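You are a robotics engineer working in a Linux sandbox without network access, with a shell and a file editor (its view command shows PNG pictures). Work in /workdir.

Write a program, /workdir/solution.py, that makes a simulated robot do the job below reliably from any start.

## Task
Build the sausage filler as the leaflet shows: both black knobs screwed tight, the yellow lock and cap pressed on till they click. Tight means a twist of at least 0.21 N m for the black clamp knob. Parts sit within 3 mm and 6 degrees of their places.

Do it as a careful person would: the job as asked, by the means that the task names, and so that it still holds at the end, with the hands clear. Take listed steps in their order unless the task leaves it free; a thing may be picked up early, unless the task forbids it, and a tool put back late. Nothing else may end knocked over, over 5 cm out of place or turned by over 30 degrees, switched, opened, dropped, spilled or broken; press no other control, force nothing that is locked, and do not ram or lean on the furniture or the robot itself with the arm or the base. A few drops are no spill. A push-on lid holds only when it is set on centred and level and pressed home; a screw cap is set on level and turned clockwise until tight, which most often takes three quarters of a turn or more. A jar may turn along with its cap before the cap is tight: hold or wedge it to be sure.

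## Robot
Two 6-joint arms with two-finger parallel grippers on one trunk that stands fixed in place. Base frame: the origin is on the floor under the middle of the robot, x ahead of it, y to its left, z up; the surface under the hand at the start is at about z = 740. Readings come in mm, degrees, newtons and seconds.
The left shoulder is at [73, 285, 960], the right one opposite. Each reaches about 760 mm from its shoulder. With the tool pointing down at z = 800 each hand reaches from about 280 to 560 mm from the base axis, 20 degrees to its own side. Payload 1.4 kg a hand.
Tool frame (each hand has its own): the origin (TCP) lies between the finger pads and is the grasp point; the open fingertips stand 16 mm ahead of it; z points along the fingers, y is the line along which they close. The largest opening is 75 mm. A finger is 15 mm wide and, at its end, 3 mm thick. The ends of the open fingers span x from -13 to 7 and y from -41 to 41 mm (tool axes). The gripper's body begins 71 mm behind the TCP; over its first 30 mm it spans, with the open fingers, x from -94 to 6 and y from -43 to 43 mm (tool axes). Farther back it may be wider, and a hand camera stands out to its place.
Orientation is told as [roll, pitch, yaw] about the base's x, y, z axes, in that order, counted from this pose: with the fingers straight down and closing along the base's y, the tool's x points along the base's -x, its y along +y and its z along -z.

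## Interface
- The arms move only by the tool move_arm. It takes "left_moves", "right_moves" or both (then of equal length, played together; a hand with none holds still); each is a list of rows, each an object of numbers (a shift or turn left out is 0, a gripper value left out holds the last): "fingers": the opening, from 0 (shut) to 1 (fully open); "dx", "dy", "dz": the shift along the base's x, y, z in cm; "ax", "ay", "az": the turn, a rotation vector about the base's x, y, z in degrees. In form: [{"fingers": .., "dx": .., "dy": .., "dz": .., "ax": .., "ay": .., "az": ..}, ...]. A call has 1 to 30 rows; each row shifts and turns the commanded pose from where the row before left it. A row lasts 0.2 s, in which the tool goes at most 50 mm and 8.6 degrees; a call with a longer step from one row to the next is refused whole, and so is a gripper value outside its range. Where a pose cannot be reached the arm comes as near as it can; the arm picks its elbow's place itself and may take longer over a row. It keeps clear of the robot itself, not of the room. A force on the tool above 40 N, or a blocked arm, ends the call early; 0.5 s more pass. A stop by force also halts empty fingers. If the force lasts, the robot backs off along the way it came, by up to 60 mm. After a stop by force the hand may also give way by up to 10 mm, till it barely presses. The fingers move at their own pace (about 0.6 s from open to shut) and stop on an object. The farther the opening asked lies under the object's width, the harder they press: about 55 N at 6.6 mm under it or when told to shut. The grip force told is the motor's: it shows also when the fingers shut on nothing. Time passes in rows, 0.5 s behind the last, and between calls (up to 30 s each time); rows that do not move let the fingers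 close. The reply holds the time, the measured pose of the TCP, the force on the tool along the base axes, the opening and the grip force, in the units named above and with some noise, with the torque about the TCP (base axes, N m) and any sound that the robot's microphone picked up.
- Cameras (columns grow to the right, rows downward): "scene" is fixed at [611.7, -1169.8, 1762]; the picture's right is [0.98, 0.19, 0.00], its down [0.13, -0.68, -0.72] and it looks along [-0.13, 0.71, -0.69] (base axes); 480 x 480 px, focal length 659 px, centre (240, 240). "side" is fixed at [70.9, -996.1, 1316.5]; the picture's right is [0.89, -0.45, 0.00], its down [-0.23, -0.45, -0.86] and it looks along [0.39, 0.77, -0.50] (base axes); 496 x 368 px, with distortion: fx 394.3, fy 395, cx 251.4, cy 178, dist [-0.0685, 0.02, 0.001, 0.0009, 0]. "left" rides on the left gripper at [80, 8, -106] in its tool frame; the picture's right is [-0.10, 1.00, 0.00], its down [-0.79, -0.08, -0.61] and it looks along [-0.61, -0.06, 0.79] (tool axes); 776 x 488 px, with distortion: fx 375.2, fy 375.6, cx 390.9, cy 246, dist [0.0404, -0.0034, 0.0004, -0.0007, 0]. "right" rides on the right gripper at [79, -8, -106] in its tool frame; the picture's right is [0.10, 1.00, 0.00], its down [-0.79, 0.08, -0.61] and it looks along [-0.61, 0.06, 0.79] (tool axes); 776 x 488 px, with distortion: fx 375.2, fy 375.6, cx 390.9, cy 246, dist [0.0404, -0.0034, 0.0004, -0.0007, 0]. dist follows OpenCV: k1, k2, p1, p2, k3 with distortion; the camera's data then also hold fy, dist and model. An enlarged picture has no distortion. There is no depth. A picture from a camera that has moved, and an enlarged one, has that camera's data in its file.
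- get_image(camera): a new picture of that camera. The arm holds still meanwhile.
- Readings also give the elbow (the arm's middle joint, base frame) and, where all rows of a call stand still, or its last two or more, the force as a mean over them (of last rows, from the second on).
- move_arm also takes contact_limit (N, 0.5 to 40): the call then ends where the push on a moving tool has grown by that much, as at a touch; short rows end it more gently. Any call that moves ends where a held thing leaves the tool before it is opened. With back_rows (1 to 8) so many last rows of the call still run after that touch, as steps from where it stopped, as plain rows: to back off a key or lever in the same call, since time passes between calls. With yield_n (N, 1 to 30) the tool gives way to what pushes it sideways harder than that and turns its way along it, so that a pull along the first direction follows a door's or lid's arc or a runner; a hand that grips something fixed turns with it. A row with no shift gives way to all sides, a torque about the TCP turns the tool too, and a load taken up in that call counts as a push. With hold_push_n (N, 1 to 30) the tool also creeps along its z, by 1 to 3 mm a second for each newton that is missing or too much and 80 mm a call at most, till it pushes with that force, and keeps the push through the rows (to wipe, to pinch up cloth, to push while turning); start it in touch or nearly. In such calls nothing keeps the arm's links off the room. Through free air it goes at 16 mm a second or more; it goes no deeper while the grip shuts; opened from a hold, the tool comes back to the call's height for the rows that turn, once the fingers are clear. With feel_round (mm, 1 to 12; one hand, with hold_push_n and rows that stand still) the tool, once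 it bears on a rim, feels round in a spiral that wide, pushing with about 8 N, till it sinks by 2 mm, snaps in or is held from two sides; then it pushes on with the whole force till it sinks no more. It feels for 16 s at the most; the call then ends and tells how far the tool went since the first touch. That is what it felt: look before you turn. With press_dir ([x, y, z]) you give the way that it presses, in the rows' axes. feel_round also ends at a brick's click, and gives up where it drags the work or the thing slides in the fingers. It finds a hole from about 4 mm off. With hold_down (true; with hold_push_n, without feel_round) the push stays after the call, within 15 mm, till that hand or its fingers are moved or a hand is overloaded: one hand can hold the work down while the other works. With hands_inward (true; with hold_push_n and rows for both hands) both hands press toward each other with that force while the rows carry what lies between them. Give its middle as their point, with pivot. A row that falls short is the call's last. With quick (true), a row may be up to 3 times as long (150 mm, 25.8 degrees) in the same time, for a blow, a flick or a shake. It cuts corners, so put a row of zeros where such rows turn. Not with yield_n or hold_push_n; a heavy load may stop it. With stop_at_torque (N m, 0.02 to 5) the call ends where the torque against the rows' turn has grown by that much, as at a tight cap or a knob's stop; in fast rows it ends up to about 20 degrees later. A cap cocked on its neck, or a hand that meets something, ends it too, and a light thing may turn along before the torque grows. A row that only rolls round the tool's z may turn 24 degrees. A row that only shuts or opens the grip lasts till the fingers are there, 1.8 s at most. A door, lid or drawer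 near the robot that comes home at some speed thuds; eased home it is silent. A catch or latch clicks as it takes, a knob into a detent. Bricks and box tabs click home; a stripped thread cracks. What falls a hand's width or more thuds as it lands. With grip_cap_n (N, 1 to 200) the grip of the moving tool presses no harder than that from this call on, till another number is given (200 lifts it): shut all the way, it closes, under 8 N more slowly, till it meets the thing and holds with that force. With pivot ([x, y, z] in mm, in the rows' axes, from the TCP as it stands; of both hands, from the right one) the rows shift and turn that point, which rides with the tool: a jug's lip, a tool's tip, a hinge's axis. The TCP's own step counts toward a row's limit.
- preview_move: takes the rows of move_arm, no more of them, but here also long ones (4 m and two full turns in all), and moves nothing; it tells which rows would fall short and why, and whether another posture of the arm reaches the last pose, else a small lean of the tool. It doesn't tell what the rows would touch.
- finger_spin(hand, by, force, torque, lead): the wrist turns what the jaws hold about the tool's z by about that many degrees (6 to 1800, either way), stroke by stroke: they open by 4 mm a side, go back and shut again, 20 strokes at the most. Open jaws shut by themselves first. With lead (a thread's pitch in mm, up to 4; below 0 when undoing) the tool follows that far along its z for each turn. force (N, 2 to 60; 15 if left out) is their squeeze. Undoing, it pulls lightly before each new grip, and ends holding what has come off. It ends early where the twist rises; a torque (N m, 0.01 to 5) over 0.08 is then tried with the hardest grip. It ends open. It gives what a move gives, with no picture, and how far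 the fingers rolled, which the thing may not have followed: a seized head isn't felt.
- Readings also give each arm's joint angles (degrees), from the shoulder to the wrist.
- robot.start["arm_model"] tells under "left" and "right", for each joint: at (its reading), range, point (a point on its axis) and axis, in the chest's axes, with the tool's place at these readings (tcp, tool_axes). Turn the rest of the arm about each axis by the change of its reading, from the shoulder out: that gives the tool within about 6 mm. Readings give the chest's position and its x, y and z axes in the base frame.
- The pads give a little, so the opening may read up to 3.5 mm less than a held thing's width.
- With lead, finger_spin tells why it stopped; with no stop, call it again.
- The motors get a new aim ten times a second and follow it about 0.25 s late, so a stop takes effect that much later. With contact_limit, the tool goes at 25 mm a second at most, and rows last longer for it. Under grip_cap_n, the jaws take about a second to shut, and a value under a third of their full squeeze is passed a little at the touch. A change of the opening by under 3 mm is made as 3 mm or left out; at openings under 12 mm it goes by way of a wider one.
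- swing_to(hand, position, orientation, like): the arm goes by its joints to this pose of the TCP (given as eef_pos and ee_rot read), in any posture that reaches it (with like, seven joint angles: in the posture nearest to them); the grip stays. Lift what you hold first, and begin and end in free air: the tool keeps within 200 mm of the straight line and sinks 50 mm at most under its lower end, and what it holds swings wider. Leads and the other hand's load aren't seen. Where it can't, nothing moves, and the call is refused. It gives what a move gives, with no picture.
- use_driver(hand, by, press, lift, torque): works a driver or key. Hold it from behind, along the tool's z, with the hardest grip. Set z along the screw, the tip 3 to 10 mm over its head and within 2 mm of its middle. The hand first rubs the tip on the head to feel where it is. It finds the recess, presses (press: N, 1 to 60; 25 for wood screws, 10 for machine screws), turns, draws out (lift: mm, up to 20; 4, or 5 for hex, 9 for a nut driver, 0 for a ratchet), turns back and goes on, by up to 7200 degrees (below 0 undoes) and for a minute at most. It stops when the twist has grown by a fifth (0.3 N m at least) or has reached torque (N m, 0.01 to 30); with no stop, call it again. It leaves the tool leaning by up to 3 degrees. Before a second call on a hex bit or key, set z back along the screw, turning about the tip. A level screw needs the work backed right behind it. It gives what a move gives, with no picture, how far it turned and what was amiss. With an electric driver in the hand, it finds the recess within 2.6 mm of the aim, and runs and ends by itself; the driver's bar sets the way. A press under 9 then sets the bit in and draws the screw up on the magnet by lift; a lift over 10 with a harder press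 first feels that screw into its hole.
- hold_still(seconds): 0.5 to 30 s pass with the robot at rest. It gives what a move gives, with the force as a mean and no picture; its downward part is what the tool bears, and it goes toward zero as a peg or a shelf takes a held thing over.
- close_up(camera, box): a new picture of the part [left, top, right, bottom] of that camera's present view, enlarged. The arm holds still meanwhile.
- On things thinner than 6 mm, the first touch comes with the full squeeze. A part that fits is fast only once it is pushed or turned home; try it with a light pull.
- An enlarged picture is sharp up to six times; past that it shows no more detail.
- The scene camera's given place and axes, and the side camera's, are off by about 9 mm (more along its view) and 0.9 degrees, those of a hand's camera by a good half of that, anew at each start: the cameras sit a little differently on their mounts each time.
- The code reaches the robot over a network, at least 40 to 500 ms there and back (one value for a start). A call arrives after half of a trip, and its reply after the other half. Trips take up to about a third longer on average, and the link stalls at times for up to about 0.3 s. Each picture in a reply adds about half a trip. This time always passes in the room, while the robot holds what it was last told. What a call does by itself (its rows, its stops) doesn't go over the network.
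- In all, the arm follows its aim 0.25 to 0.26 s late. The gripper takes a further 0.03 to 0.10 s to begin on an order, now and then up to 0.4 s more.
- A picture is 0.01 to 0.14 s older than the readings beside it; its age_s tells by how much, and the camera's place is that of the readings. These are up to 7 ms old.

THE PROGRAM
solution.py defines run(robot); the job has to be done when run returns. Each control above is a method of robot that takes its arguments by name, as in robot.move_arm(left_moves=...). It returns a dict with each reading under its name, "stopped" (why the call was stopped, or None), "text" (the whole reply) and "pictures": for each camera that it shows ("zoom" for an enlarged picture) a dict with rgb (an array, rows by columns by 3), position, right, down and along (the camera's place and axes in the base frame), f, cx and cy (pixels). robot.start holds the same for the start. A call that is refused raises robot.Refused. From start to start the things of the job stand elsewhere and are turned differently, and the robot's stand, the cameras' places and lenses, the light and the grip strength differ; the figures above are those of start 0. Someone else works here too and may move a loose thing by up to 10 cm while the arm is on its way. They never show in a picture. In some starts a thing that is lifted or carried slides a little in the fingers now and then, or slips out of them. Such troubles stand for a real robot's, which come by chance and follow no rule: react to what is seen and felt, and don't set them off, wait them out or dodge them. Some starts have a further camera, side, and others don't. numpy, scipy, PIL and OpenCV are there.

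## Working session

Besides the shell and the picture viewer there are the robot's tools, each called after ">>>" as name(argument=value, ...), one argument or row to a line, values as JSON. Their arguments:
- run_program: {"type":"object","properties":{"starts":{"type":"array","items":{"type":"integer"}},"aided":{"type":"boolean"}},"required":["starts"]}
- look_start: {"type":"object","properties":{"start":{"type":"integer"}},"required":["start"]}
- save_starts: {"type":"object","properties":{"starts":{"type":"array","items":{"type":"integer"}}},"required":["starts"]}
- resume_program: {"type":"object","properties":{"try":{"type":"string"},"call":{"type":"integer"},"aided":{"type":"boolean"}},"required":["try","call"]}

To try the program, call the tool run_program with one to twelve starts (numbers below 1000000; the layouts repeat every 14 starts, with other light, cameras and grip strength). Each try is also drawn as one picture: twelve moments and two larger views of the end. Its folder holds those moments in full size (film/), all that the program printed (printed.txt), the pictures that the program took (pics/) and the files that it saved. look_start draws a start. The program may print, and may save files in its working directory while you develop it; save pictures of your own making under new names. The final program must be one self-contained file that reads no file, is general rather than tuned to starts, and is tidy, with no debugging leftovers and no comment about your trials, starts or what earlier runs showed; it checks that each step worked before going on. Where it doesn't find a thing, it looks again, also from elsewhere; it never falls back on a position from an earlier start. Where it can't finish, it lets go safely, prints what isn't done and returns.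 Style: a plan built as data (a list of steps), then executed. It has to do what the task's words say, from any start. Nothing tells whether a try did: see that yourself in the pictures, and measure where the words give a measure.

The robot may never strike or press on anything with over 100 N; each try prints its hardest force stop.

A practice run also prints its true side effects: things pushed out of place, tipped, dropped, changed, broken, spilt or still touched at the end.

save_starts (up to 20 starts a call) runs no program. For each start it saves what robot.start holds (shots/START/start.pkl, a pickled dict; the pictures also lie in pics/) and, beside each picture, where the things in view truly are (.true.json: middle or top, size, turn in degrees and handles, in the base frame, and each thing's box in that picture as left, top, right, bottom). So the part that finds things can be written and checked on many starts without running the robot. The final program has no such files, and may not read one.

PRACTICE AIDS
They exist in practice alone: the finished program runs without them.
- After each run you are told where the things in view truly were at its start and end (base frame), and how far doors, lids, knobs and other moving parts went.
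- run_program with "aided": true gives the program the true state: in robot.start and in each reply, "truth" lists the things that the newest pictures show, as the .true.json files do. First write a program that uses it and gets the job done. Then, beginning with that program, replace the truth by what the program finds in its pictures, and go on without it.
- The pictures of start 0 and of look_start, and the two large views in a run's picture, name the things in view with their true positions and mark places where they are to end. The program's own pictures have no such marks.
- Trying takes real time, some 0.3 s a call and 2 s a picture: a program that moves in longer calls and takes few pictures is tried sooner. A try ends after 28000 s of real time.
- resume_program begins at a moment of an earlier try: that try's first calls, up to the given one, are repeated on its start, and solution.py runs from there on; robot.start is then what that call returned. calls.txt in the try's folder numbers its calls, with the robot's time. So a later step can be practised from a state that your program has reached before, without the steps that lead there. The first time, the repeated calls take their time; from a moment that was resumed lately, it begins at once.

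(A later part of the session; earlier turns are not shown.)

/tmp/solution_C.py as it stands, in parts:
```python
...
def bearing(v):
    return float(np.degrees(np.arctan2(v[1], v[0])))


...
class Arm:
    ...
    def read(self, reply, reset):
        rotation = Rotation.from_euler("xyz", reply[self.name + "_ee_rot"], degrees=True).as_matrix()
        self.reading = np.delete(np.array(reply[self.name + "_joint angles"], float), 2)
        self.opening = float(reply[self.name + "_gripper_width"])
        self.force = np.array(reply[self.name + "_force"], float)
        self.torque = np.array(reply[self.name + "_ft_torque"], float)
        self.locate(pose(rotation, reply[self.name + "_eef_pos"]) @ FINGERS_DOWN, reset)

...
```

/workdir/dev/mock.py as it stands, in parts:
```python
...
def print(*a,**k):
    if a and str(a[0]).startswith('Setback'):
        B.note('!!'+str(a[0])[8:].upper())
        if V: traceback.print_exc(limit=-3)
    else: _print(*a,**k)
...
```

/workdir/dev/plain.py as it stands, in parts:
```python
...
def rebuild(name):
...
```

```bash
cd /workdir; export OMP_NUM_THREADS=1 OPENBLAS_NUM_THREADS=1; cat dev/cases.py; sed -n 1,140p src/k_scene.py
```

```text
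# cases.py name [glob of runs] [-v] [kind] : re-runs recorded perception cases with the current src
exec(open('/workdir/dev/off.py').read()); exec(open('/workdir/dev/pick.py').read())
np.set_printoptions(precision=1, suppress=True, linewidth=200)
_stems = {}
def stems_of(run):
    if run not in _stems:
        calls = [int(l.split()[0]) for l in open(run + '/calls.txt') if l.split()[-1] in ('get_image', 'close_up')]
        files = sorted((f[:-4] for f in glob.glob(run + '/pics/*.png') if '/000_' not in f), key=lambda f: int(f.split('/')[-1].split('_')[0]))
        _stems[run] = dict(zip(calls[-len(files):], files))
    return _stems[run]
class FakeRig(Rig):
    def __init__(s, arms, stems): s.arms, s.pics, s.used = arms, [loadpic(f) for f in stems], set()
    def picture(s, arm, points=None):
        eye = (chain(arm.side, arm.reading)[0] @ arm.told_mount)[:3, 3]
        own = [k for k, p in enumerate(s.pics) if norm(np.array(p['position']) - eye) < 8]
        k = next((k for k in own if k not in s.used), own[-1]); s.used.add(k)
        arm.locate(camera_pose(s.pics[k]) @ inverse(arm.told_mount)); return s.pics[k]
LAST = {}
_fit = fit
def fit(views, bodies, others=(), reaches=(3, 1.5, 0.7)):
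    r = _fit(views, bodies, others, reaches); LAST['fit'] = (views, bodies, others, r); LAST['n'] = LAST.get('n', 0) + 1; return r
_refit = refit
def refit(views, body, others, *a, **k):
    r = _refit(views, body, others, *a, **k); LAST['fit'] = (views, [body], others, [r]); LAST.setdefault('refits', []).append(r); return r
def load_case(f):
    run, n = f.split('/cases/')[0], int(f.split('/')[-1][:4])
    arms, S, watcher, args = undump(f); T = pickle.load(open(f[:-4] + '.true', 'rb'))
    b = Builder.__new__(Builder); b.arms, b.scene, b.watcher = arms, S, watcher
    for p in S.parts: p.shape = p.kind.shape
    b.rig = FakeRig(arms, [s for c, s in stems_of(run).items() if n < c <= T['last']])
    LAST.clear(); return b, args, T
def case_files(name, runs='04*'): return sorted(f for f in glob.glob('/workdir/runs/%s/cases/*_%s.pkl' % (runs, name)) if os.path.exists(f[:-4] + '.true') and f.split('/')[-1][5:-4] == name)
def tag(f): return f.split('/')[-3].replace('_start', '/') + ':' + f.split('/')[-1][:4]
def show(out='/tmp/m.png', scale=.85):
    views, bodies, others, r = LAST['fit']; sheet([cv2.resize(overlay(v, bodies, others, gain=1.2), (776, 488)) for v in views], 2, out, scale)
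def pmap(f, items):
    import multiprocessing as mp
    with mp.get_context('fork').Pool(2) as p: return p.map(f, items, 1)
def one_compare(f):
    b, args, T = load_case(f); part = args[1]; t0 = time.process_time(); _b = borne_out; S = []; globals()['borne_out'] = lambda *s: (S.append(s), _b(*s))[1]; ok = b.compare(*args); globals()['borne_out'] = _b; r = (S[part is args[0].held:] + LAST['fit'][3])[:2]
    e = carry(inverse(b.scene.base.at), part.middle) - carry(inverse(T['base']), T['abs']) if T['abs'] is not None and T['base'] is not None else np.full(3, np.nan)
    if part.kind is KNOB: e = e - (0, 0, 2)
    return dict(f=f, kind=part.kind.name, held=part is args[0].held, ok=ok, e=e, sup=r, base=between(T['base'], b.scene.base.at)[[0, 1, 2, 5]] if T['base'] is not None else None, cpu=time.process_time() - t0, tilt=(round(lean(part.at), 1), T['tilt']))
def one_sight(f):
    b, args, T = load_case(f); arm, part = args[:2]; e0 = part.middle - T['abs'] if T['abs'] is not None else np.zeros(3)
    t0 = time.process_time(); ok = b.sight(arm, part, args[-1])
    return dict(f=f, kind=part.kind.name, reach=args[-1], ok=ok, e0=e0, e=part.middle - T['abs'] if T['abs'] is not None else np.zeros(3), sup=LAST['refits'], tilt=180 - lean(arm.tool), yaw=(round(bearing(part.at[:, 0])), T['yaw']), cpu=time.process_time() - t0)
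def one_held(f):
    b, args, T = load_case(f); arm = args[0]; part = arm.held; e0 = part.middle - T['abs'] if T['abs'] is not None else np.zeros(3); g0 = arm.grip
    ok = b.sight_held(*args[:2])
    return dict(f=f, kind=part.kind.name, ok=ok, e0=e0, e=part.middle - T['abs'] if T['abs'] is not None else np.zeros(3), sup=LAST['refits'], move=between(g0, arm.grip))
def sups(r): return ' '.join('%.2f/%d' % x for x in r)


# ---------------------------------------------------------------- what stands where

CELL, CORNER, CELLS = 4.0, np.array([100.0, -800.0]), (225, 400)
GROUND = np.dstack([*np.meshgrid(*(low + CELL * np.arange(n) for low, n in zip(CORNER, CELLS))),
                    np.full(CELLS[::-1], TABLE)])
FROM_SHOULDERS = np.array([np.linalg.norm(GROUND[..., :2] - SHOULDER[:2] * (1, side), axis=2) for side in (1, -1)])


def on_map(image, points):
    cells = np.rint((np.asarray(points)[..., :2] - CORNER) / CELL).astype(int).clip(0, np.subtract(CELLS, 1))
    return image[cells[..., 1], cells[..., 0]]


def morph(mask, operation, size):
    disc = cv2.getStructuringElement(cv2.MORPH_ELLIPSE, (size, size))
    return cv2.morphologyEx(mask.astype(np.uint8), operation, disc) > 0


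def floor_maps(shots):
    """For each cell of the table: how far the pictures agree that it is bare, and that it bears wood."""
    bare, wood, seen = np.zeros((3, *CELLS[::-1]))
    for shot in shots:
        view = view_of(shot)
        edges = cv2.morphologyEx(cv2.GaussianBlur(view.tone[..., 1], (0, 0), 1), cv2.MORPH_GRADIENT, np.ones((3, 3)))
        plain = morph(hue_mask(view, "grey") & (edges < 0.065), cv2.MORPH_OPEN, 7)
        weight = (view.project(GROUND)[1] > 50) * (300 / np.linalg.norm(GROUND - view.eye, axis=2)) ** 3
        for total, mask, level in ((bare, plain, 0), (wood, hue_mask(view, "wood"), 7), (seen, view.clear, 0)):
            total += weight * from_above(view, mask.astype(np.float32), TABLE + level, CORNER, CELLS, CELL)
    return bare / (seen + 1e-3), wood / (seen + 1e-3)


def table_top(bare):
    """The cells of the table and of a wall that may join it: the hull of the largest bare patch."""
    patches = cv2.findContours(morph(bare > 0.6, cv2.MORPH_OPEN, 7).astype(np.uint8), cv2.RETR_EXTERNAL,
                               cv2.CHAIN_APPROX_NONE)[0]
    hull = cv2.convexHull(max(patches, key=cv2.contourArea))
    return cv2.fillConvexPoly(np.zeros(bare.shape, np.uint8), hull, 1) > 0


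def behind_front(top, bare):
    """Those of the table's cells that lie straight behind its front edge, where no wall joins it."""
    def front(axes, width):
        cells = plain @ axes
        return cells[cells[:, 0] < cells[:, 0].min() + width, 1]

    plain = GROUND[top & morph(bare > 0.6, cv2.MORPH_OPEN, 7)]
    axes = max(turns(2, np.arange(-70, 71)), key=lambda axes: len(front(axes, 60)))
    along, ends = GROUND @ axes[:, 1], front(axes, 190)
    return top & (along >= ends.min()) & (along <= ends.max())


def find_leaflet(bare):
    """The leaflet: a straight foot with bare table before it and print behind it."""
    dark, reach, best = (1 - bare).astype(np.float32), 64, (-1, None)
    offsets = np.dstack(np.meshgrid(*[CELL * np.arange(-reach, reach + 1)] * 2))
    for yaw in range(-70, 71, 2):
        depth, along = np.moveaxis(offsets @ turn("z", yaw)[:2, :2], 2, 0)
        strips = [((depth > low) & (depth < high) & (np.abs(along) < 210)).astype(np.float32)
                  for low, high in ((-24, -10), (-4, 4), (10, 110))]
        before, foot, behind = (cv2.filter2D(dark, -1, strip / strip.sum()) for strip in strips)
        score = (foot - before) * np.minimum(np.minimum(behind, 0.9 - behind), 0.3)
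        row, column = np.unravel_index(score.argmax(), score.shape)
        if score[row, column] > best[0]:
            best = (score[row, column], shift(*GROUND[row, column]) @ turn("z", yaw))
    return Body(LEAFLET, best[1])


class Part(Body):
    """A part of the filler. Once built in, it has a place on the base and a seat, where it was seen to sit."""

    def __init__(self, kind, at):
        super().__init__(kind.shape, at)
        self.kind, self.stance, self.place, self.seat = kind, at, None, None

    @property
    def toppled(self):
        return bool(self.kind.falls) and lean(self.at) > 37

    def lay(self, at):
        """Puts the part there and turns it that way, but as high and as upright as its stance has it."""
        spin = (at @ inverse(self.stance))[:2, :2]
        self.at = turn("z", bearing((spin[0, 0] + spin[1, 1], spin[1, 0] - spin[0, 1]))) @ self.stance
        self.at[:2, 3] = at[:2, 3]


def coloured(view, mask, kind, at, others):
    """How far a part, where a view shows it, has its colour; a flat washer is also lighter than what lies round it."""
    body, light = Body(kind.shape, at), view.tone[..., 1]
    skin = carry(at, kind.shape.skin[:150])
    columns, rows = view.project(skin[view.sees(skin, (body, *others))])[0].astype(int).T
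    share = mask[rows, columns].sum() / max(len(rows), 1)
    if kind is WASHER and share and lean(at) < 37:
        ground = view.project(body.middle + 1.25 * kind.shape.reach * ROUND[:, :2, 0] @ view.camera.at[:3, :2].T)[0]
        share *= np.clip((np.percentile(light[rows, columns], 75) - np.median(sample(light, ground[None]))) / 0.14, 0, 1)
    return share


def judge(view, mask, kind, at, others, play=5.0):
    """Fits a lying part to a view. Gives the edges' support, the share of the part in view, and the pose."""
    body = Body(kind.shape, at, (play, play, 0.7, *[7 if kind.slants and lean(at) > 3 else 1] * 2, 6))
    share = view.sees(carry(at, kind.shape.skin[:150]), others).mean()
    if share < 0.4:
        return 0.0, 0.0, at
    support = fit([view], [body], others, (play, 2.5, 1.2))[0][0]
    return support * min(coloured(view, mask, kind, body.at, others) / 0.55, 1), share, body.at


def spot_parts(view, mask, kind, stances, spot, reach, others, least=0.2):
    """The poses round a spot at which one view may show such a part, with their support."""
    found, tried = [], []
    step = float(np.clip(kind.shape.reach / 12, 1.5, 3))
    for score, at in scan(view, kind.shape, mask.astype(np.uint8), stances, spot, reach, step)[:40]:
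        if len(tried) < 3 and score > least and all(norm(between(at, old) * (1, 1, 1, .3, .3, .3)) > 12 for old in tried):
            tried.append(at)
            least = max(least, 0.7 * score)
            support, _, at = judge(view, mask, kind, at, others)
            found.append((support, at))
    return [item for item in found if item[0] > 0.45]


def on_table(kind):
    return shift(z=TABLE) @ kind.yaws @ kind.lying


def on_rest(kind):
    return shift(z=kind.perch) @ on_table(kind)


def propped(kind):
    return np.vstack([shift(z=TABLE) @ kind.yaws @ kind.grounded(slant) for slant in kind.slants])


def on_side(kind, angle=None):
    angle = kind.falls[0] if angle is None else angle
    return shift(z=TABLE) @ spins(int(kind.shape.reach) + 6 if angle % 180 else 1) @ kind.tipped(angle)


# Which kinds are sought in which stances, and in how many pictures: at first, and when a part may have fallen.
```

```bash
cd /workdir; cat src/c_parts.py | sed -n 1,312p
```

```text
# ---------------------------------------------------------------- the things

ROD_X, ROD_RADIUS, ROD_TOP = 72.1, 3.95, 203.0
CUP_FLOOR, CUP_TOP, SOCKET_TOP = 55.1, 67.0, 59.6
SLOT_BACK, SLOT_FRONT = -56.1, -61.8
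NOZZLE_SEAT, LOCK_SEAT = shift(0, -56.5, 34) @ turn("x", 90), shift(0, -58.95, SOCKET_TOP)
KNOB_SEATS, CAP_SEAT = (shift(ROD_X, 0, 183), shift(-ROD_X, 0, 183)), shift(z=226)
NOZZLE_LYING, PISTON_FALLEN = shift(0, 42, 18.1) @ turn("x", 96.6), turn("y", 103.1)


def mirrored(side, low, high):
    xs = sorted((side * low[0], side * high[0]))
    return Block((xs[0], *low[1:]), (xs[1], *high[1:]))


def base_shape(rough=False):
    """The base about its cup's axis, the socket towards -y. The rough one has only the edges that red borders on."""
    solids = [Block((-94.3, -69.3, 5), (94.3, 59.3, 11.4)), Tube(51, 12, CUP_FLOOR), Tube(51, CUP_FLOOR, 65, 45.8),
              Tube(51, 65, CUP_TOP, 47.5), Block((-25.8, SLOT_BACK, 12), (25.8, -44, SOCKET_TOP))]
    edges = [circle(51.05, CUP_TOP), circle(47.5, CUP_TOP), circle(13.8, CUP_FLOOR, count=36),
             line((-18.6, SLOT_BACK, SOCKET_TOP), (18.6, SLOT_BACK, SOCKET_TOP), 10)]
    walls = [(0, 0, 15, 60, 51.05, 51.05)]
    for s in (1, -1):
        solids += [mirrored(s, (18.6, -65.9, 12), (25.8, SLOT_BACK, SOCKET_TOP)),
                   mirrored(s, (12, -65.9, 12), (18.6, SLOT_FRONT, SOCKET_TOP)),
                   Tube(ROD_RADIUS, 12, ROD_TOP - 1, at=(s * ROD_X, 0)),
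                   Tube(7.6, 12, 19, at=(s * ROD_X, 0)), Tube(7.6, 164, 171, at=(s * ROD_X, 0))]
        edges += [line((s * x, -65.9, 15), (s * x, -65.9, 50), 10) for x in (25.85, 11.95)]
        corners = [(11.95, -65.9), (11.95, SLOT_FRONT), (18.6, SLOT_FRONT), (18.6, SLOT_BACK)]
        edges += [line((s * a[0], a[1], SOCKET_TOP), (s * b[0], b[1], SOCKET_TOP)) for a, b in zip(corners, corners[1:])]
        edges.append(circle(2.9, ROD_TOP, (s * ROD_X, 0), 16))
        walls += [(s * ROD_X, 0, 25, 160, ROD_RADIUS, ROD_RADIUS), (s * ROD_X, 0, 175, 202, ROD_RADIUS, ROD_RADIUS)]
    corners = [(-1, -1), (1, -1), (1, 1), (-1, 1)]
    for a, b in zip(corners, corners[1:] + corners[:1]):
        inward = -np.r_[np.add(a, b), 0]
        edges += [line((94.5 * a[0], 64.5 * a[1] - 5.05, z), (94.5 * b[0], 64.5 * b[1] - 5.05, z), 24, facing)
                  for z, facing in ((11.5, inward), (5.0, -inward))]
    return Shape(solids, edges[2:3] + edges[-8:]) if rough else Shape(solids, edges, walls)


def finger_shape():
    """One finger in the tool's axes, its pad on y = 0, as the hand's camera sees its outline."""
    outer = [(6.05, 3.09, 15), (6.4, 7.64, -11.36), (6.96, 25.3, -54.36)]
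    lower = [(5.04, 0.07, 16), (-4.76, 0.07, 16), (-17.28, 0.07, 2.03), (-38.97, 1.5, -22.06)]
    edges = [line(a, b, 14) for a, b in zip(outer, outer[1:])] + [line((6.05, 0.3, 16), (6.05, 2, 16))]
    edges += [line(a, b, 10, (0, -1, 0)) for a, b in zip(lower, lower[1:])]
    return Shape([Block((0, 3, -40), (1, 4, -39))], edges)


def nozzle_shape():
    """The nozzle along z from the back of its flange; y points up."""
    edges = [circle(8.15, 90), circle(6.1, 90)] + [line((x, 17.4, 0), (x, 17.4, 4.8)) for x in (-17.7, 17.7)]
    edges += [rectangle(17.7, 17.3, z) for z in (0, 4.8)]
    solids = [slab(17.5, 17.1, 0.2, 4.6), Tube(10.4, 4.6, 22), Tube(9.2, 22, 46), Tube(8, 46, 90)]
    return Shape(solids, edges, [(0, 0, 4.8, 18, 10.55, 10.55), (0, 0, 18, 73, 10.55, 8.15), (0, 0, 73, 90, 8.15, 8.15)])


def lock_shape():
    edges = [rectangle(20, 6.45, 0), rectangle(20, 6.45, 18.05), rectangle(18, 4.45, 20.05), uprights(20, 6.45, 0, 18),
             rectangle(17.65, 2.5, -6.05), rectangle(16.65, 1.5, -7.05), uprights(17.65, 2.5, -6, 0)]
    return Shape([slab(19.8, 6.25, 0.2, 18), slab(18, 4.45, 18, 19.9), slab(17.45, 2.3, -6.1, 0.2)], edges)


def washer_shape():
    return Shape([Tube(11.9, 0, 3.9, 4.55)], [circle(r, z) for r in (12, 4.45) for z in (0, 3.9)])


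def knob_shape():
    edges = [circle(15.05, 4.1), circle(15.05, 16.9), circle(4.28, 16.9), *(circle(r, 0, facing=-UP) for r in (10, 4.28))]
    return Shape([Tube(14.95, 4.1, 16.9, 4.38), Tube(9.9, 0, 4.1, 4.38)], edges, [(0, 0, 4.1, 16.9, 15.05, 15.05)])


def knob_ends():
    """The knob with all the faint edges that tell its ends apart."""
    solids = [Tube(14.95, 4.1, 16.9, 4.38), Tube(10.35, 1.1, 4.1, 4.38), Tube(10.35, 0, 1.1, 5.3)]
    hoops = (15.05, 4.1), (15.05, 16.9), (4.28, 16.9), (10.45, 4.1), (10.45, 0), (5.2, 0), (4.28, 1)
    return Shape(solids, [circle(*hoop) for hoop in hoops], [(0, 0, 4.1, 16.9, 15.05, 15.05), (0, 0, 0, 4.1, 10.45, 10.45)])


def seal_shape():
    return Shape([Tube(44.7, 1, 3.2, 28.1), Tube(43.9, 0, 3.9, 28.1)], [circle(44.85, 3.3), circle(45, 1), circle(28, 4), circle(28, 0.1)])


def barrel_shape():
    edges = [circle(45.05, 108.9, count=30), circle(41.95, 110.1), circle(45.05, 1)]
    return Shape([Tube(44.9, 0, 109, 42.05), Tube(44.2, 109, 110, 42.05)], edges, [(0, 0, 3, 107, 45.05, 45.05)])


def piston_shape(whole=True):
    """The piston, or only its spindle's square end and pin."""
    solids = [Tube(5.8, 24, 153), slab(4.25, 4.25, 153, 168), Tube(3.3, 168, 178.5)]
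    edges = [circle(2.4, 179.2, count=12), rectangle(4.46, 4.46, 167.9), rectangle(3.46, 3.46, 168.9),
             uprights(4.46, 4.46, 154, 167.9, 8 if whole else 20)]
    walls = [(0, 0, 169, 178, 3.45, 3.45)]
    if whole:
        solids += [Tube(41.2, 0, 14.9), Tube(13.8, 15, 24.9)]
        edges += [circle(41.35, 15), circle(41.35, 1.3), circle(14, 25, count=30)]
        walls.append((0, 0, 27, 150, 5.95, 5.95))
    return Shape(solids, edges, walls)


def bridge_shape():
    edges = [rectangle(88, 21.9, 0), rectangle(88, 21.9, 9.6), uprights(88, 21.9, 0, 9.6), circle(7.64, 9.6)]
    return Shape([slab(87.9, 21.8, 0, 9.5)], edges + [circle(4.67, 9.6, (x, 0)) for x in (-ROD_X, ROD_X)])


def wheel_shape():
    solids = [Tube(44.3, 0, 12, 35.5), Tube(42.3, 12, 13.9, 35.5), slab(10.7, 10.7, 0, 13.7),
              slab(35.5, 3.3, 2, 7.2), slab(3.3, 35.5, 2, 7.2)]
    edges = [circle(r, z, count=48) for r, z in ((44.4, 2), (44.4, 11.9), (42.4, 14), (35.4, 14), (35.4, 0.3))]
    edges += [rectangle(10.8, 10.8, 13.8), rectangle(4.92, 4.92, 13.8)]
    for angle, y in itertools.product((0, 90, 180, 270), (-3.4, 3.4)):
        edges.append(line(*carry(turn("z", angle), [(10.8, y, 7.3), (35.4, y, 7.3)])))
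    return Shape(solids, edges)


def cap_shape():
    edges = [circle(9, 0), circle(9, 15), circle(3.5, 0, facing=-UP)]
    return Shape([Tube(8.9, 0, 15), Tube(4, 15, 16.8)], edges, [(0, 0, 0, 15, 9, 9)])


def cap_ends():
    """The cap with all the faint edges that tell its ends apart."""
    solids = [Tube(8.9, 1.2, 15, 4), Tube(8.9, 0, 1.2, 5.1), Tube(7.4, 15, 16), Tube(6.2, 16, 16.9)]
    hoops = (9, 0), (9, 15), (6.3, 17), (5, 0), (3.9, 1.1)
    return Shape(solids, [circle(*hoop) for hoop in hoops], [(0, 0, 0, 15, 9, 9), (0, 0, 15, 17, 9, 6.3)])


BASE, ROUGH_BASE, SPINDLE_END, FINGER = base_shape(), base_shape(True), piston_shape(False), finger_shape()
SEAL_BOARD = Shape([slab(50, 50, 0, 8)], [rectangle(50, 50, 8)])
BRIDGE_REST = Shape([slab(75, 28, 0, 8)] + [Block((x - 3, -28, 8), (x + 3, 28, 15.8)) for x in (-48, 48)])
LEAFLET = Shape([Block((0, -210, 0), (195, 210, 265), [(-2, 0, 1, 0)])])
BLADE = Shape([Block((-60, -0.6, -11), (7.2, 9, 16.8), [(0, 1, 0.172, 6.5), (-1, 0, 0.92, 20.2)]),
               Block((-96, -0.6, -75), (7.2, 27, -11), [(0, 1, 0.41, 3.9), (-1, 0, 0.92, 20.2)])])
PALM = Shape([Block((-96, -46, -130), (9, 46, -62))])
HOUSING = Shape([Block((-99, -49, -108), (12, 49, -66)), Block((-84, -40, -225), (-4, 40, -108)),
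                 Block((-4, -16, -130), (66, 16, -96)), Block((64, -22, -124), (96, 22, -90), [(0.8, 0, 0.6, 13)])])
STAND = Shape([Block((120, -465, 828), (163, 465, 897))])
PAD = np.array([(6.2, -60), (6.2, 16), (-4.8, 16), (-74.7, -60)])


# ---------------------------------------------------------------- ways to hold them

@dataclass
class Grip:
    """The tool's pose on a part, and the fingers' gap on it and on the way to it.

    A rough grip only moves a part about. A grip that comes in askew turns the part square as the fingers shut.
    """
    tool: np.ndarray
    width: float
    opening: float
    cost: float = 0.0
    rough: bool = False
    skew: np.ndarray = None

    @property
    def approach(self):
        return self.tool if self.skew is None else self.skew @ self.tool


def pinch(point, heading, tilt, depth):
    """The tool's pose with the point in the middle of the pads and the fingertips that far below it."""
    corners = carry(hand_at((0, 0, 0), 0, tilt), np.c_[PAD[:, 0], np.zeros(4), PAD[:, 1]])
    low = int(corners[:, 2].argmin())
    level = corners[low, 2] + depth
    sides = [np.interp(level, side[:, 2], side[:, 0]) for side in (corners[low::-1], corners[low:])]
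    return shift(*point) @ turn("z", heading) @ hand_at((-np.mean(sides), 0, -level), 0, tilt)


TILTS = (-24, -12, 0, 10, 18, 26, 34, 41, 47, 53)


def pinches(points, headings, depth, width, opening, cost=0.0, rough=False, frame=np.eye(4), tilts=TILTS):
    return [Grip(frame @ pinch(point, heading, tilt, depth), width, opening, cost + (abs(tilt - 8) / 35) ** 2, rough)
            for point, heading, tilt in itertools.product(points, headings, tilts)]


def leaning(grips, angle):
    """Rough grips that lean to either side about the lower fingertip, for parts that lie close to something tall."""
    found = []
    for grip, side in itertools.product(grips, (1, -1)):
        tip = grip.tool @ shift(0, side * (grip.width / 2 + 4), 16)
        tool = tip @ turn("x", side * angle) @ inverse(tip) @ grip.tool
        depth = (inverse(grip.tool) @ tool)[2, 3]
        found.append(Grip(grip.tool @ shift(z=depth), grip.width, grip.width + 12, grip.cost + 3, True,
                          tool @ shift(z=-depth) @ inverse(grip.tool)))
    return found


def askew(grips, axis, angles, opening):
    """Grips that come in turned about an upright axis, by these angles to either side."""
    return [replace(grip, opening=opening, cost=grip.cost + abs(angle) / 12, skew=axis @ turn("z", angle) @ inverse(axis))
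            for grip in grips for angle in (*np.negative(angles), *angles)]


def disc_grips(height, depth, width, opening, lean):
    """Grips across a small round part, and rough ones from all other sides for turning it back after a fall."""
    grips, middle = pinches([(0, 0, height)], (0,), depth, width, opening), (0, 0, min(height, 8.5))
    turning = [Grip(hand_at(middle, 0, tilt) @ shift(0.5, 0, -10.5), width, opening, 4, True) for tilt in range(60, 325, 8)]
    return grips + leaning(grips[1:3], lean) + turning


def nozzle_grips():
    """Grips on the tube that keep clear of the flange and the table, and rough ones: askew, or on the flange's edges."""
    grips, lying, flange = [], turn("x", -90) @ turn("z", -90), slab(17.8, 18, 0, 4.8)
    for along, roll in itertools.product((19, 27, 36, 46), (0, -15, 15, -30, 30)):
        cost = abs(along - 24) / 30 + abs(roll) / 25
        grips += pinches([(along, 0, 0)], (0, 180), 10.5, 20, 38, cost, frame=turn("z", roll) @ lying)
    rim = np.vstack([np.linspace(a, b, 30) for a, b in zip(PAD, PAD[1:])])
    shut, wide = (np.vstack([np.insert(rim, 1, y, axis=1) for y in (-half, half)]) for half in (12, 22))
    grips = [grip for grip in grips if flange.distance(carry(grip.tool, shut)).min() > 2.5
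             and carry(NOZZLE_LYING @ grip.tool, wide)[:, 2].min() > -2.5]
    grips += askew(pinches([(46, 0, 0)], (0, 180), 8.5, 20, 38, 6, True, lying, TILTS[6:] + (60,)), lying @ shift(46), (18, 36), 62)
    return grips + pinches([(2.4, 0, 4)], (0, 180), 10, 35.6, 52, 2, True, lying, TILTS + (60,))


def lock_grips():
    lying, tilts = turn("x", -90), (-31, -26, 28, 36, 42, 47, 53)
    ends = pinches([(0, -13, 0)], (90, -90), 5.6, 40, 56, frame=lying, tilts=tilts)
    rough = (pinches([(0, -10, 0)], (90, -90), 5.6, 40, 56, 0.2, True, lying)
             + pinches([(0, -6.5, 0)], (0, 180), 5.6, 27, 44, 0.5, True, lying))
    return ends + rough + leaning([grip for k, grip in enumerate(rough) if k % len(TILTS) < 3], 9)


def piston_grips():
    """Grips on the spindle, and rough ones for a toppled piston, also on its disc: the square ones stand it up again."""
    floor, middle = inverse(PISTON_FALLEN), shift(z=7.5)
    square = [Grip(hand_at((0, 0, height), 0, tilt) @ shift(3, 0, -5), 13, 40, 4 + height / 100, True)
              for height, tilt in itertools.product((104, 126), (86, 94, 102))]
    lying = pinches(carry(PISTON_FALLEN, [(0, 0, 80), (0, 0, 115)]), (0, 180), 10, 13, 40, 9, True, floor)
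    disc = pinches([(0, 0, 32)], (90, -90), 9, 15, 50, 9, True, middle @ turn("y", -90), TILTS + (62,))
    disc += askew(disc, middle @ floor, (15, 30), 50)
    return pinches([(0, 0, 128)], range(0, 90, 15), 14, 13, 56, tilts=TILTS[3:] + (62, 70, 78)) + square + lying + disc


def bridge_grips():
    """Grips across the bridge, also askew, and rough, shallow ones for when it lies on a long edge."""
    grips, shallow = pinches([(x, 0, 5) for x in (0, -15, 15)], (0,), 6.5, 44, 62), pinches([(0, 0, 7)], (0,), 4, 44, 56, 3, True)
    return grips + askew(grips[:len(TILTS)], FLAT, (14, 25, 34), 75) + shallow + leaning(shallow, 10)


def spins(count):
    return np.array([turn("z", angle) for angle in np.arange(count) * 360 / count])


def slanting(angle):
    """Turns that tilt a thing by that angle, to all sides."""
    return tuple(spin @ turn("x", angle) @ inverse(spin) for spin in spins(8))


@dataclass(eq=False)
class Kind:
    """A kind of part: how it looks, how it lies on the table, which turns leave it the same, how to hold it.

    It may be perched on a rest at some height, or have fallen over by one of some angles, with its ends much alike.
    A flat one may come to lie propped on something, at one of some slants.
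    """
    name: str
    shape: Shape
    hue: str
    lying: np.ndarray
    yaws: np.ndarray
    symmetry: np.ndarray
    grips: list
    weight: float
    count: int = 1
    perch: float = 0.0
    falls: tuple = ()
    ends: Shape = None
    slants: tuple = ()

    @property
    def centre(self):
        return self.shape.skin.mean(0)

    @property
    def small(self):
        return self.shape.reach < 30

    def grounded(self, at):
        return shift(z=-carry(at, self.shape.skin)[:, 2].min()) @ at

    def tipped(self, angle):
        """Its pose on the floor when it is tipped by that angle."""
        return self.grounded(turn("y", angle) @ shift(z=-self.centre[2]))


ROUND, FLAT = spins(24), np.eye(4)
NOZZLE = Kind("nozzle", nozzle_shape(), "white", NOZZLE_LYING, spins(30), spins(1), nozzle_grips(), 0.3)
LOCK = Kind("yellow lock", lock_shape(), "yellow", shift(0, 6.5, 6.45) @ turn("x", 90), spins(24), spins(2),
            lock_grips(), 0.1)
RING = Kind("blue ring", seal_shape(), "blue", FLAT, spins(1), ROUND,
            pinches([(0, 36.5, 2), (0, -36.5, 2)], (0,), 4.2, 18, 32), 0.2, perch=14, slants=slanting(13))
BARREL = Kind("barrel", barrel_shape(), "white", FLAT, spins(1), ROUND,
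              pinches([(0, 43.5, 101), (0, -43.5, 101)], (0,), 10, 3, 24, tilts=TILTS + (61,)), 2.0, falls=(90,))
PISTON = Kind("piston", piston_shape(), "white", FLAT, spins(1), spins(4), piston_grips(), 2.0, falls=(lean(PISTON_FALLEN),))
BRIDGE = Kind("red bridge", bridge_shape(), "reddish", FLAT, spins(48)[:24], spins(2), bridge_grips(), 1.0,
              perch=16, slants=(*slanting(26)[::4], *slanting(6)[2::4]))
WASHER = Kind("washer", washer_shape(), "white", FLAT, spins(1), ROUND, disc_grips(2.2, 2.2, 24, 38, 4.5), 0.0, 2,
              falls=(90, 68, 45, 21))
KNOB = Kind("black knob", knob_shape(), "black", FLAT, spins(1), ROUND, disc_grips(10.5, 7.5, 30, 46, 16), 0.2, 2,
            falls=(90, 180), ends=knob_ends())
WHEEL = Kind("hand wheel", wheel_shape(), "black", FLAT, spins(24)[:6], spins(4),
             pinches([(0, 0, 11.3)], (0,), 3.6, 21.6, 36)
             + [Grip(turn("z", 45) @ grip.tool, 9, 24, grip.cost + 1.5)
                for grip in pinches([(0, 40, 8), (0, -40, 8)], (0,), 6, 9, 24)], 0.6, slants=slanting(13))
CAP = Kind("yellow cap", cap_shape(), "yellow", FLAT, spins(1), ROUND, disc_grips(9, 6.5, 18, 34, 16), 0.0,
           falls=(90, 180), ends=cap_ends())
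KINDS = (BRIDGE, RING, WHEEL, BARREL, PISTON, LOCK, KNOB, CAP, NOZZLE, WASHER)
```

```bash
cd /workdir; export OMP_NUM_THREADS=1 OPENBLAS_NUM_THREADS=1; cat > /tmp/r20.py <<'E'
exec(open('/workdir/dev/plain.py').read())
import sys
for n in sys.argv[1:]:
    arms, base = rebuild('057_start'+n); print(n, np.round(base[:3,3],1), bearing(base[:,0]))
E
(python3 /tmp/r20.py 95 100 > /tmp/r20a.log 2>&1 &) ; (python3 /tmp/r20.py 102 103 97 > /tmp/r20b.log 2>&1 &); ls runs/057_start95; cat runs/057_start95/printed.txt | head -60
```

```text
calls.txt
film
film.png
pics
printed.txt
solution.py
Setback: the red bridge has slipped from the fingers.
Setback: the base is not where it was.
Setback: the base is not where it was.
Setback: the base is not where it was.
Setback: the base is not where it was.
Setback: the base is not where it was.
Setback: the base is not where it was.
Setback: the base is not where it was.
Setback: the base is not where it was.
Not done: press (yellow cap), rest
```

```bash
cd /workdir; sed -n 140,314p src/k_scene.py; grep -n "def plan_press" -A28 src/l_planning.py; grep -n "def plan_move" -B32 -A50 src/l_planning.py
```

```text
# Which kinds are sought in which stances, and in how many pictures: at first, and when a part may have fallen.
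FIRST_SEARCHES = ((KINDS[:-2], on_rest, 2), (KINDS[-2:], on_rest, 2), (KINDS, on_rest, 8))
LATER_SEARCHES = (*FIRST_SEARCHES[:2], (KINDS, on_table, 8), ([kind for kind in KINDS if kind.falls], on_side, 4),
                  ((KNOB, CAP), functools.partial(on_side, angle=180), 4), ([kind for kind in KINDS if kind.slants], propped, 3))


def find_parts(shots, stances, marks, others, depth):
    """Looks for the kinds of parts, in their stances, in the best few pictures of each marked patch of the table.

    Gives parts, each with how well all pictures bear it out; a toppled one also has to fill such a patch.
    """
    spots, counts = np.unique(np.round(GROUND[marks][:, :2] / 100) * 100, axis=0, return_counts=True)
    spots, sights, guesses = spots[counts > 5], [], []
    if not len(spots) or not stances:
        return []
    corners = np.array([around((*spot, TABLE + 20), np.array([50, 50, 20])) for spot in spots])
    for shot in shots:
        view = view_of(shot)
        seen = view.sees(corners.reshape(-1, 3), others).reshape(len(spots), -1).mean(1)
        sights.append(np.sqrt(seen) / np.linalg.norm(corners.mean(1) - view.eye, axis=1))
    for shot, sight in zip(shots, sights):
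        view = view_of(shot)
        masks = {hue: hue_mask(view, hue) for hue in {kind.hue for kind in stances}}
        for spot, kind in itertools.product(spots[sight > np.sort(sights, 0)[-depth - 1]], stances):
            found = spot_parts(view, masks[kind.hue], kind, stances[kind], spot, 58, others)
            guesses += [(support, Part(kind, at)) for support, at in found]
    kept = []
    for _, part in sorted(guesses, key=lambda guess: -guess[0]):
        if all(old.kind is not part.kind or norm(old.middle - part.middle) > 6 for old in kept):
            kept.append(part)
    kept = [part for part in kept if footprint(part, 0).any()]
    apart = [0.5 + 0.9 * marks[footprint(part, 8)].mean() if part.toppled else 1 for part in kept]
    return sorted(zip(merits(shots, kept, others, 0.0) * apart, kept), key=lambda item: -item[0])


def merits(shots, parts, others, trust):
    """How well the pictures bear each part out; one that they hardly show gets the trust."""
    sums = np.tile((0.1 * trust, 0.1), (len(parts), 1))
    for view in map(view_of, shots if parts else ()):
        masks = {hue: hue_mask(view, hue) for hue in {part.kind.hue for part in parts}}
        for total, part in zip(sums, parts):
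            support, share, _ = judge(view, masks[part.kind.hue], part.kind, part.at, [b for b in others if b is not part])
            total += share * (300 / norm(part.middle - view.eye)) ** 2 * np.array([support, 1])
    return sums[:, 0] / sums[:, 1]


def footprint(body, margin):
    """The cells of the table that lie under a body or near it."""
    cells = np.rint((body.skin[:, :2] - CORNER) / CELL).astype(np.int32)
    mask = cv2.fillConvexPoly(np.zeros(CELLS[::-1], np.uint8), cv2.convexHull(cells), 1)
    return morph(mask, cv2.MORPH_DILATE, 2 * int(margin / CELL) + 1)


def distance_map(free):
    return cv2.distanceTransform(free.astype(np.uint8), cv2.DIST_L2, 5) * CELL - CELL / 2


class Boards:
    """The low wooden rests, as far as the floor map shows them."""

    def __init__(self, wood):
        self.away = distance_map(~wood)

    def gaps(self, points):
        return np.maximum(on_map(self.away, points), points[:, 2] - TABLE - 15)


class Scene:
    """Where things stand, as last seen."""

    def __init__(self, base):
        self.base, self.parts = Body(BASE, base), []
        self.leaflet = self.wood = self.boards = self.room = self.planned = None
        self.rests = {}

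    @property
    def built(self):
        return [part for part in self.parts if part.seat is not None]

    @property
    def loose(self):
        return [part for part in self.parts if part.seat is None]

    def lying(self, kind):
        return [part for part in self.loose if part.kind is kind]

    def part_on(self, seat):
        return min(self.built, key=lambda part: norm((part.place - seat)[:3, 3]))

    def move_base(self, at):
        self.base.at = at
        for part in self.built:
            part.at = at @ part.seat

    def work(self, *without):
        """The base and what is built on it, as one body that stands level."""
        whole = Group([Body(BASE, np.eye(4)), *(Body(part.shape, part.seat) for part in self.built if part not in without)])
        return Body(whole, shift(*self.base.at[:3, 3]) @ turn("z", bearing(self.base.at[:, 0])), (3, 3, 3, 0.25, 0.25, 0.7))

    def bodies(self, *without):
        return [body for body in (self.base, self.leaflet, *self.rests.values(), *self.parts) if body not in without]

    def obstacles(self, *without):
        return [body for body in (self.boards, *self.bodies()) if body not in without]

    @property
    def site(self):
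        """The base's pose for the work on it."""
        return self.base.at if self.planned is None else self.planned

    def bench(self):
        """The cells of the table that the work on the base needs."""
        return footprint(Body(BASE, self.site), 40) | footprint(Body(NOZZLE.shape, self.site @ NOZZLE_SEAT), 40)

    def lacks(self, kind):
        return kind.count - sum(part.kind is kind for part in self.parts)

    def take_in(self, shots):
        """Finds the loose parts anew in pictures of the whole table and, the first time, what else stands on it."""
        bare, wood = floor_maps(shots)
        top, first = table_top(bare), self.leaflet is None
        self.leaflet = self.leaflet or find_leaflet(bare)
        self.parts = self.built + list(itertools.compress(self.loose, merits(shots, self.loose, self.bodies(), 1.0) > 0.5))
        marks = (bare < 0.72) & (FROM_SHOULDERS.min(0) < 770) & (GROUND[..., 0] > 180) & morph(top, cv2.MORPH_ERODE, 5)
        known = [footprint(self.leaflet, 8 if first else 24), *(footprint(body, 12) for body in (self.base, *self.loose))]
        marks = morph(marks & ~np.any(known, 0), cv2.MORPH_OPEN, 3)
        for kinds, stances_of, depth in FIRST_SEARCHES if first else LATER_SEARCHES:
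            stances = {kind: stances_of(kind) for kind in kinds if self.lacks(kind)}
            for merit, part in find_parts(shots, stances, marks, self.bodies(), depth):
                apart = merit > 0.7 and bool(part.kind.slants) or all(
                    min(old.distance(part.skin).min(), part.distance(old.skin).min()) > -3 for old in self.parts)
                apart &= all(norm(old.middle - part.middle) > 18 for old in self.parts)
                apart &= part.kind is not BRIDGE or self.base.distance(part.middle[None])[0] > 10
                if merit > 0.5 and apart and self.lacks(part.kind):
                    part.stance = part.at if stances_of is propped else stances[part.kind][0]
                    part.lay(part.at)
                    self.parts.append(part)
                    marks &= ~footprint(part, 14)
            marks &= ~morph(wood > 0.3, cv2.MORPH_DILATE, 3)
        if first:
            self.map_out(shots, behind_front(top, bare), wood > 0.3)

    def map_boards(self, arms):
        """Leaves the boards out where a part lies on one, or leans on one so that it could not be taken otherwise."""
        boards = Boards(self.wood)
        covered = [footprint(part, 26) for part in self.loose if on_map(self.wood, part.skin).mean() > 0.15
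                   or boards.gaps(part.skin).min() < 12 and not any(takers(arms, part, [boards]))]
        self.boards = Boards(self.wood & ~np.any(covered, 0))

    def map_out(self, shots, top, wood):
        """Notes the rests, and how far each cell of the table is from them, the leaflet and the table's edge."""
        for part in self.parts:
            level = levelled(part.at)
            if part.kind is BRIDGE:
                self.rests[BRIDGE] = Body(BRIDGE_REST, level)
            if part.kind is RING:
                self.rests[RING] = find_seal_board(shots, level, self.bodies())
            if part.kind.hue == "yellow":
                wood &= ~footprint(part, 12)
        fixed = np.any([footprint(body, 0) for body in (self.leaflet, *self.rests.values())], 0)
        wood = morph(morph(wood & ~morph(fixed, cv2.MORPH_DILATE, 9), cv2.MORPH_CLOSE, 5), cv2.MORPH_OPEN, 5)
        self.wood = wood
        self.room = distance_map(top & ~wood & ~fixed & (GROUND[..., 0] > 175))


def find_seal_board(shots, guess, others):
    """The square board under the ring."""
    tries = [Body(SEAL_BOARD, guess @ turn("z", yaw)) for yaw in range(0, 90, 10)]
    merits = np.zeros(len(tries))
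    for view in map(view_of, shots):
        if view.sees(tries[0].skin[:100], others).mean() > 0.5 and norm(guess[:3, 3] - view.eye) < 550:
            for k, board in enumerate(tries):
                support, count = fit([view], [Body(SEAL_BOARD, board.at, (3, 3, 1, 1, 1, 4))], others, (5, 2.5, 1.2))[0]
                merits[k] += support * count
    return tries[int((2 * merits + np.roll(merits, 1) + np.roll(merits, -1)).argmax())]
381:def plan_press(arms, top, obstacles, gap=0):
382-    """The arm and the tool's pose for pressing down on a point, or on both sides of it."""
383-    tools = press_poses(top)
384-    options = [(cost, arm, tool) for arm in arms for cost, tool in zip(press_costs(arm, tools), tools) if np.isfinite(cost)]
385-    for _, arm, tool in sorted(options, key=lambda option: option[0]):
386-        if has_room(arm, tool, gap, 15, obstacles):
387-            return arm, tool
388-    raise Setback("no hand has the room to press")
389-
390-
391-def plan_strokes(arms, seat, obstacles):
392-    """The arm and the tool's poses, 5 degrees apart, for a long and easy clockwise stroke on a knob."""
393-    options = []
394-    for arm, grip in itertools.product(arms, [grip for grip in KNOB.grips if not grip.rough]):
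395-        outward = shift(*seat[:3, 3]) @ turn("z", bearing(seat[:3, 3] - arm.shoulder))
396-        tools = np.array([outward @ turn("z", angle) @ grip.tool for angle in range(100, -101, -5)])
397-        joints = arm.solve(tools)
398-        costs = np.where(headroom(joints) > 5, strain(arm, joints), np.inf)
399-        costs[clearance(arm, np.nan_to_num(joints), grip.opening, obstacles) < 1] = np.inf
400-        options += [(costs[first:last].max() + grip.cost + 60 / (last - first - 3), arm, tools[first:last])
401-                    for first, last in itertools.combinations(range(len(tools) + 1), 2) if last - first > 8]
402-    cost, arm, tools = min(options, key=lambda option: option[0])
403-    if np.isinf(cost):
404-        raise Setback("no hand can turn the knob")
405-    return arm, tools
406-
407-
408-# ---------------------------------------------------------------- choosing where the base goes
409-
174-    """Whether the hand can come straight down to this pose."""
175-    joints = arm.solve(np.array([shift(z=z) @ tool for z in spaced(0, rise, 14)]))
176-    return all(clearance(arm, some, opening, obstacles).min() > 0 for some in (joints[:1], joints[1:]))
177-
178-
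179-def hemmed_in(tool, opening, obstacles):
180-    """Whether the hand could not rise from this pose straight up into free air."""
181-    points = (carry(tool, hand_skin(opening)[::3]) + np.outer(range(60, 241, 30), UP)[:, None]).reshape(-1, 3)
182-    return min(thing.gaps(points).min() for thing in obstacles) < 8
183-
184-
185-def can_take(arm, grip, part, source, obstacles):
186-    """Whether the hand has room to come down on a part and to shut, and the part to turn square in it."""
187-    tool, others = source @ grip.approach, [thing for thing in obstacles if thing is not part]
188-    if not has_room(arm, tool, grip.opening, HOVER, [part, *others]) or not has_room(arm, tool, grip.width, 1, others):
189-        return False
190-    turned = carry(tool @ inverse(grip.tool), part.shape.skin)
191-    return grip.skew is None or all(thing.gaps(turned).min() > min(4, thing.gaps(part.skin).min() - 1) for thing in others)
192-
193-
194-def takers(arms, part, obstacles):
195-    """The arms and grips that can take a part among the obstacles, easiest first, each with its cost."""
196-    grips, sources = part.kind.grips, part.at @ part.kind.symmetry
197-    options = [(arm, grip, grip.cost + costs) for arm in arms
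198-               for grip, costs in zip(grips, hold_costs(arm, [grip.approach for grip in grips], sources, HOVER))]
199-    for arm, grip, costs in sorted(options, key=lambda option: option[2].min()):
200-        for k in np.argsort(costs)[:np.isfinite(costs).sum()]:
201-            if can_take(arm, grip, part, sources[k], obstacles):
202-                yield arm, grip, costs[k]
203-                break
204-
205-
206:def plan_move(arms, part, goal, rise, obstacles, later, rough=False, effort=400):
207-    """The easiest way for one arm to take a part among the obstacles and to set it down among the later ones."""
208-    kind = part.kind
209-    grips = [grip for grip in kind.grips if rough or not grip.rough]
210-    sources, goals = part.at @ kind.symmetry, goal @ kind.symmetry
211-    options = []
212-    for arm in arms:
213-        taking = hold_costs(arm, [grip.approach for grip in grips], sources, HOVER)
214-        setting = 1.5 * hold_costs(arm, [grip.tool for grip in grips], goals, rise)
215-        options += [(grip.cost + a.min() + b.min(), arm, grip, a, b) for grip, a, b in zip(grips, taking, setting)]
216-    best, checks = None, itertools.count()
217-
218-    def easiest(poses, costs, fits):
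219-        return next(((poses[k], costs[k]) for k in np.argsort(costs)[:np.isfinite(costs).sum()]
220-                     if next(checks) < effort and fits(poses[k])), (None, np.inf))
221-
222-    for least, arm, grip, taking, setting in sorted(options, key=lambda option: option[0]):
223-        if least >= (best.cost if best else np.inf):
224-            break
225-        source, first = easiest(sources, taking, lambda at: can_take(arm, grip, part, at, obstacles))
226-        if source is not None:
227-            first += 2 * hemmed_in(source @ grip.approach, grip.opening, obstacles)
228-            target, second = easiest(goals, setting, lambda at: all(
229-                has_room(arm, at @ grip.tool, gap, height, later) for gap, height in ((freed(grip), rise), (grip.width, 1))))
230-            if grip.cost + first + second < (best.cost if best else np.inf):
231-                best = Move(arm, grip, part.shape, source, target, grip.cost + first + second)
232-    return best
233-
234-
235-def in_the_way(move, rise, parts):
236-    """Those of the parts that leave no room for a move, and the cells of the table that it needs."""
237-    arm, grip, taken = move.arm, move.grip, Body(move.shape, move.source)
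238-    needed = [footprint(Body(shape, tool), 30) for tool in (move.source @ grip.approach, move.goal @ grip.tool)
239-              for shape in (HOUSING, BLADE)]
240-    return [part for part in parts if not can_take(arm, grip, taken, move.source, [part])
241-            or not has_room(arm, move.goal @ grip.tool, freed(grip), rise, [part])], np.any(needed, 0)
242-
243-
244-@dataclass
245-class Stage:
246-    """The filler as it stands before a step, the pose at which the step's part is let go, and the room over it."""
247-    filler: list
248-    seat: np.ndarray
249-    rise: float
250-
251-
252-def staged(step, base):
253-    before = itertools.takewhile(lambda other: other is not step, PLAN)
254-    built = [Body(other.kind.shape, base @ other.seat) for other in before if other.action == "fit_part"]
255-    return Stage([Body(BASE, base), *built], base @ shift(z=step.release) @ step.seat, step.entries[0] + 14)
256-
```

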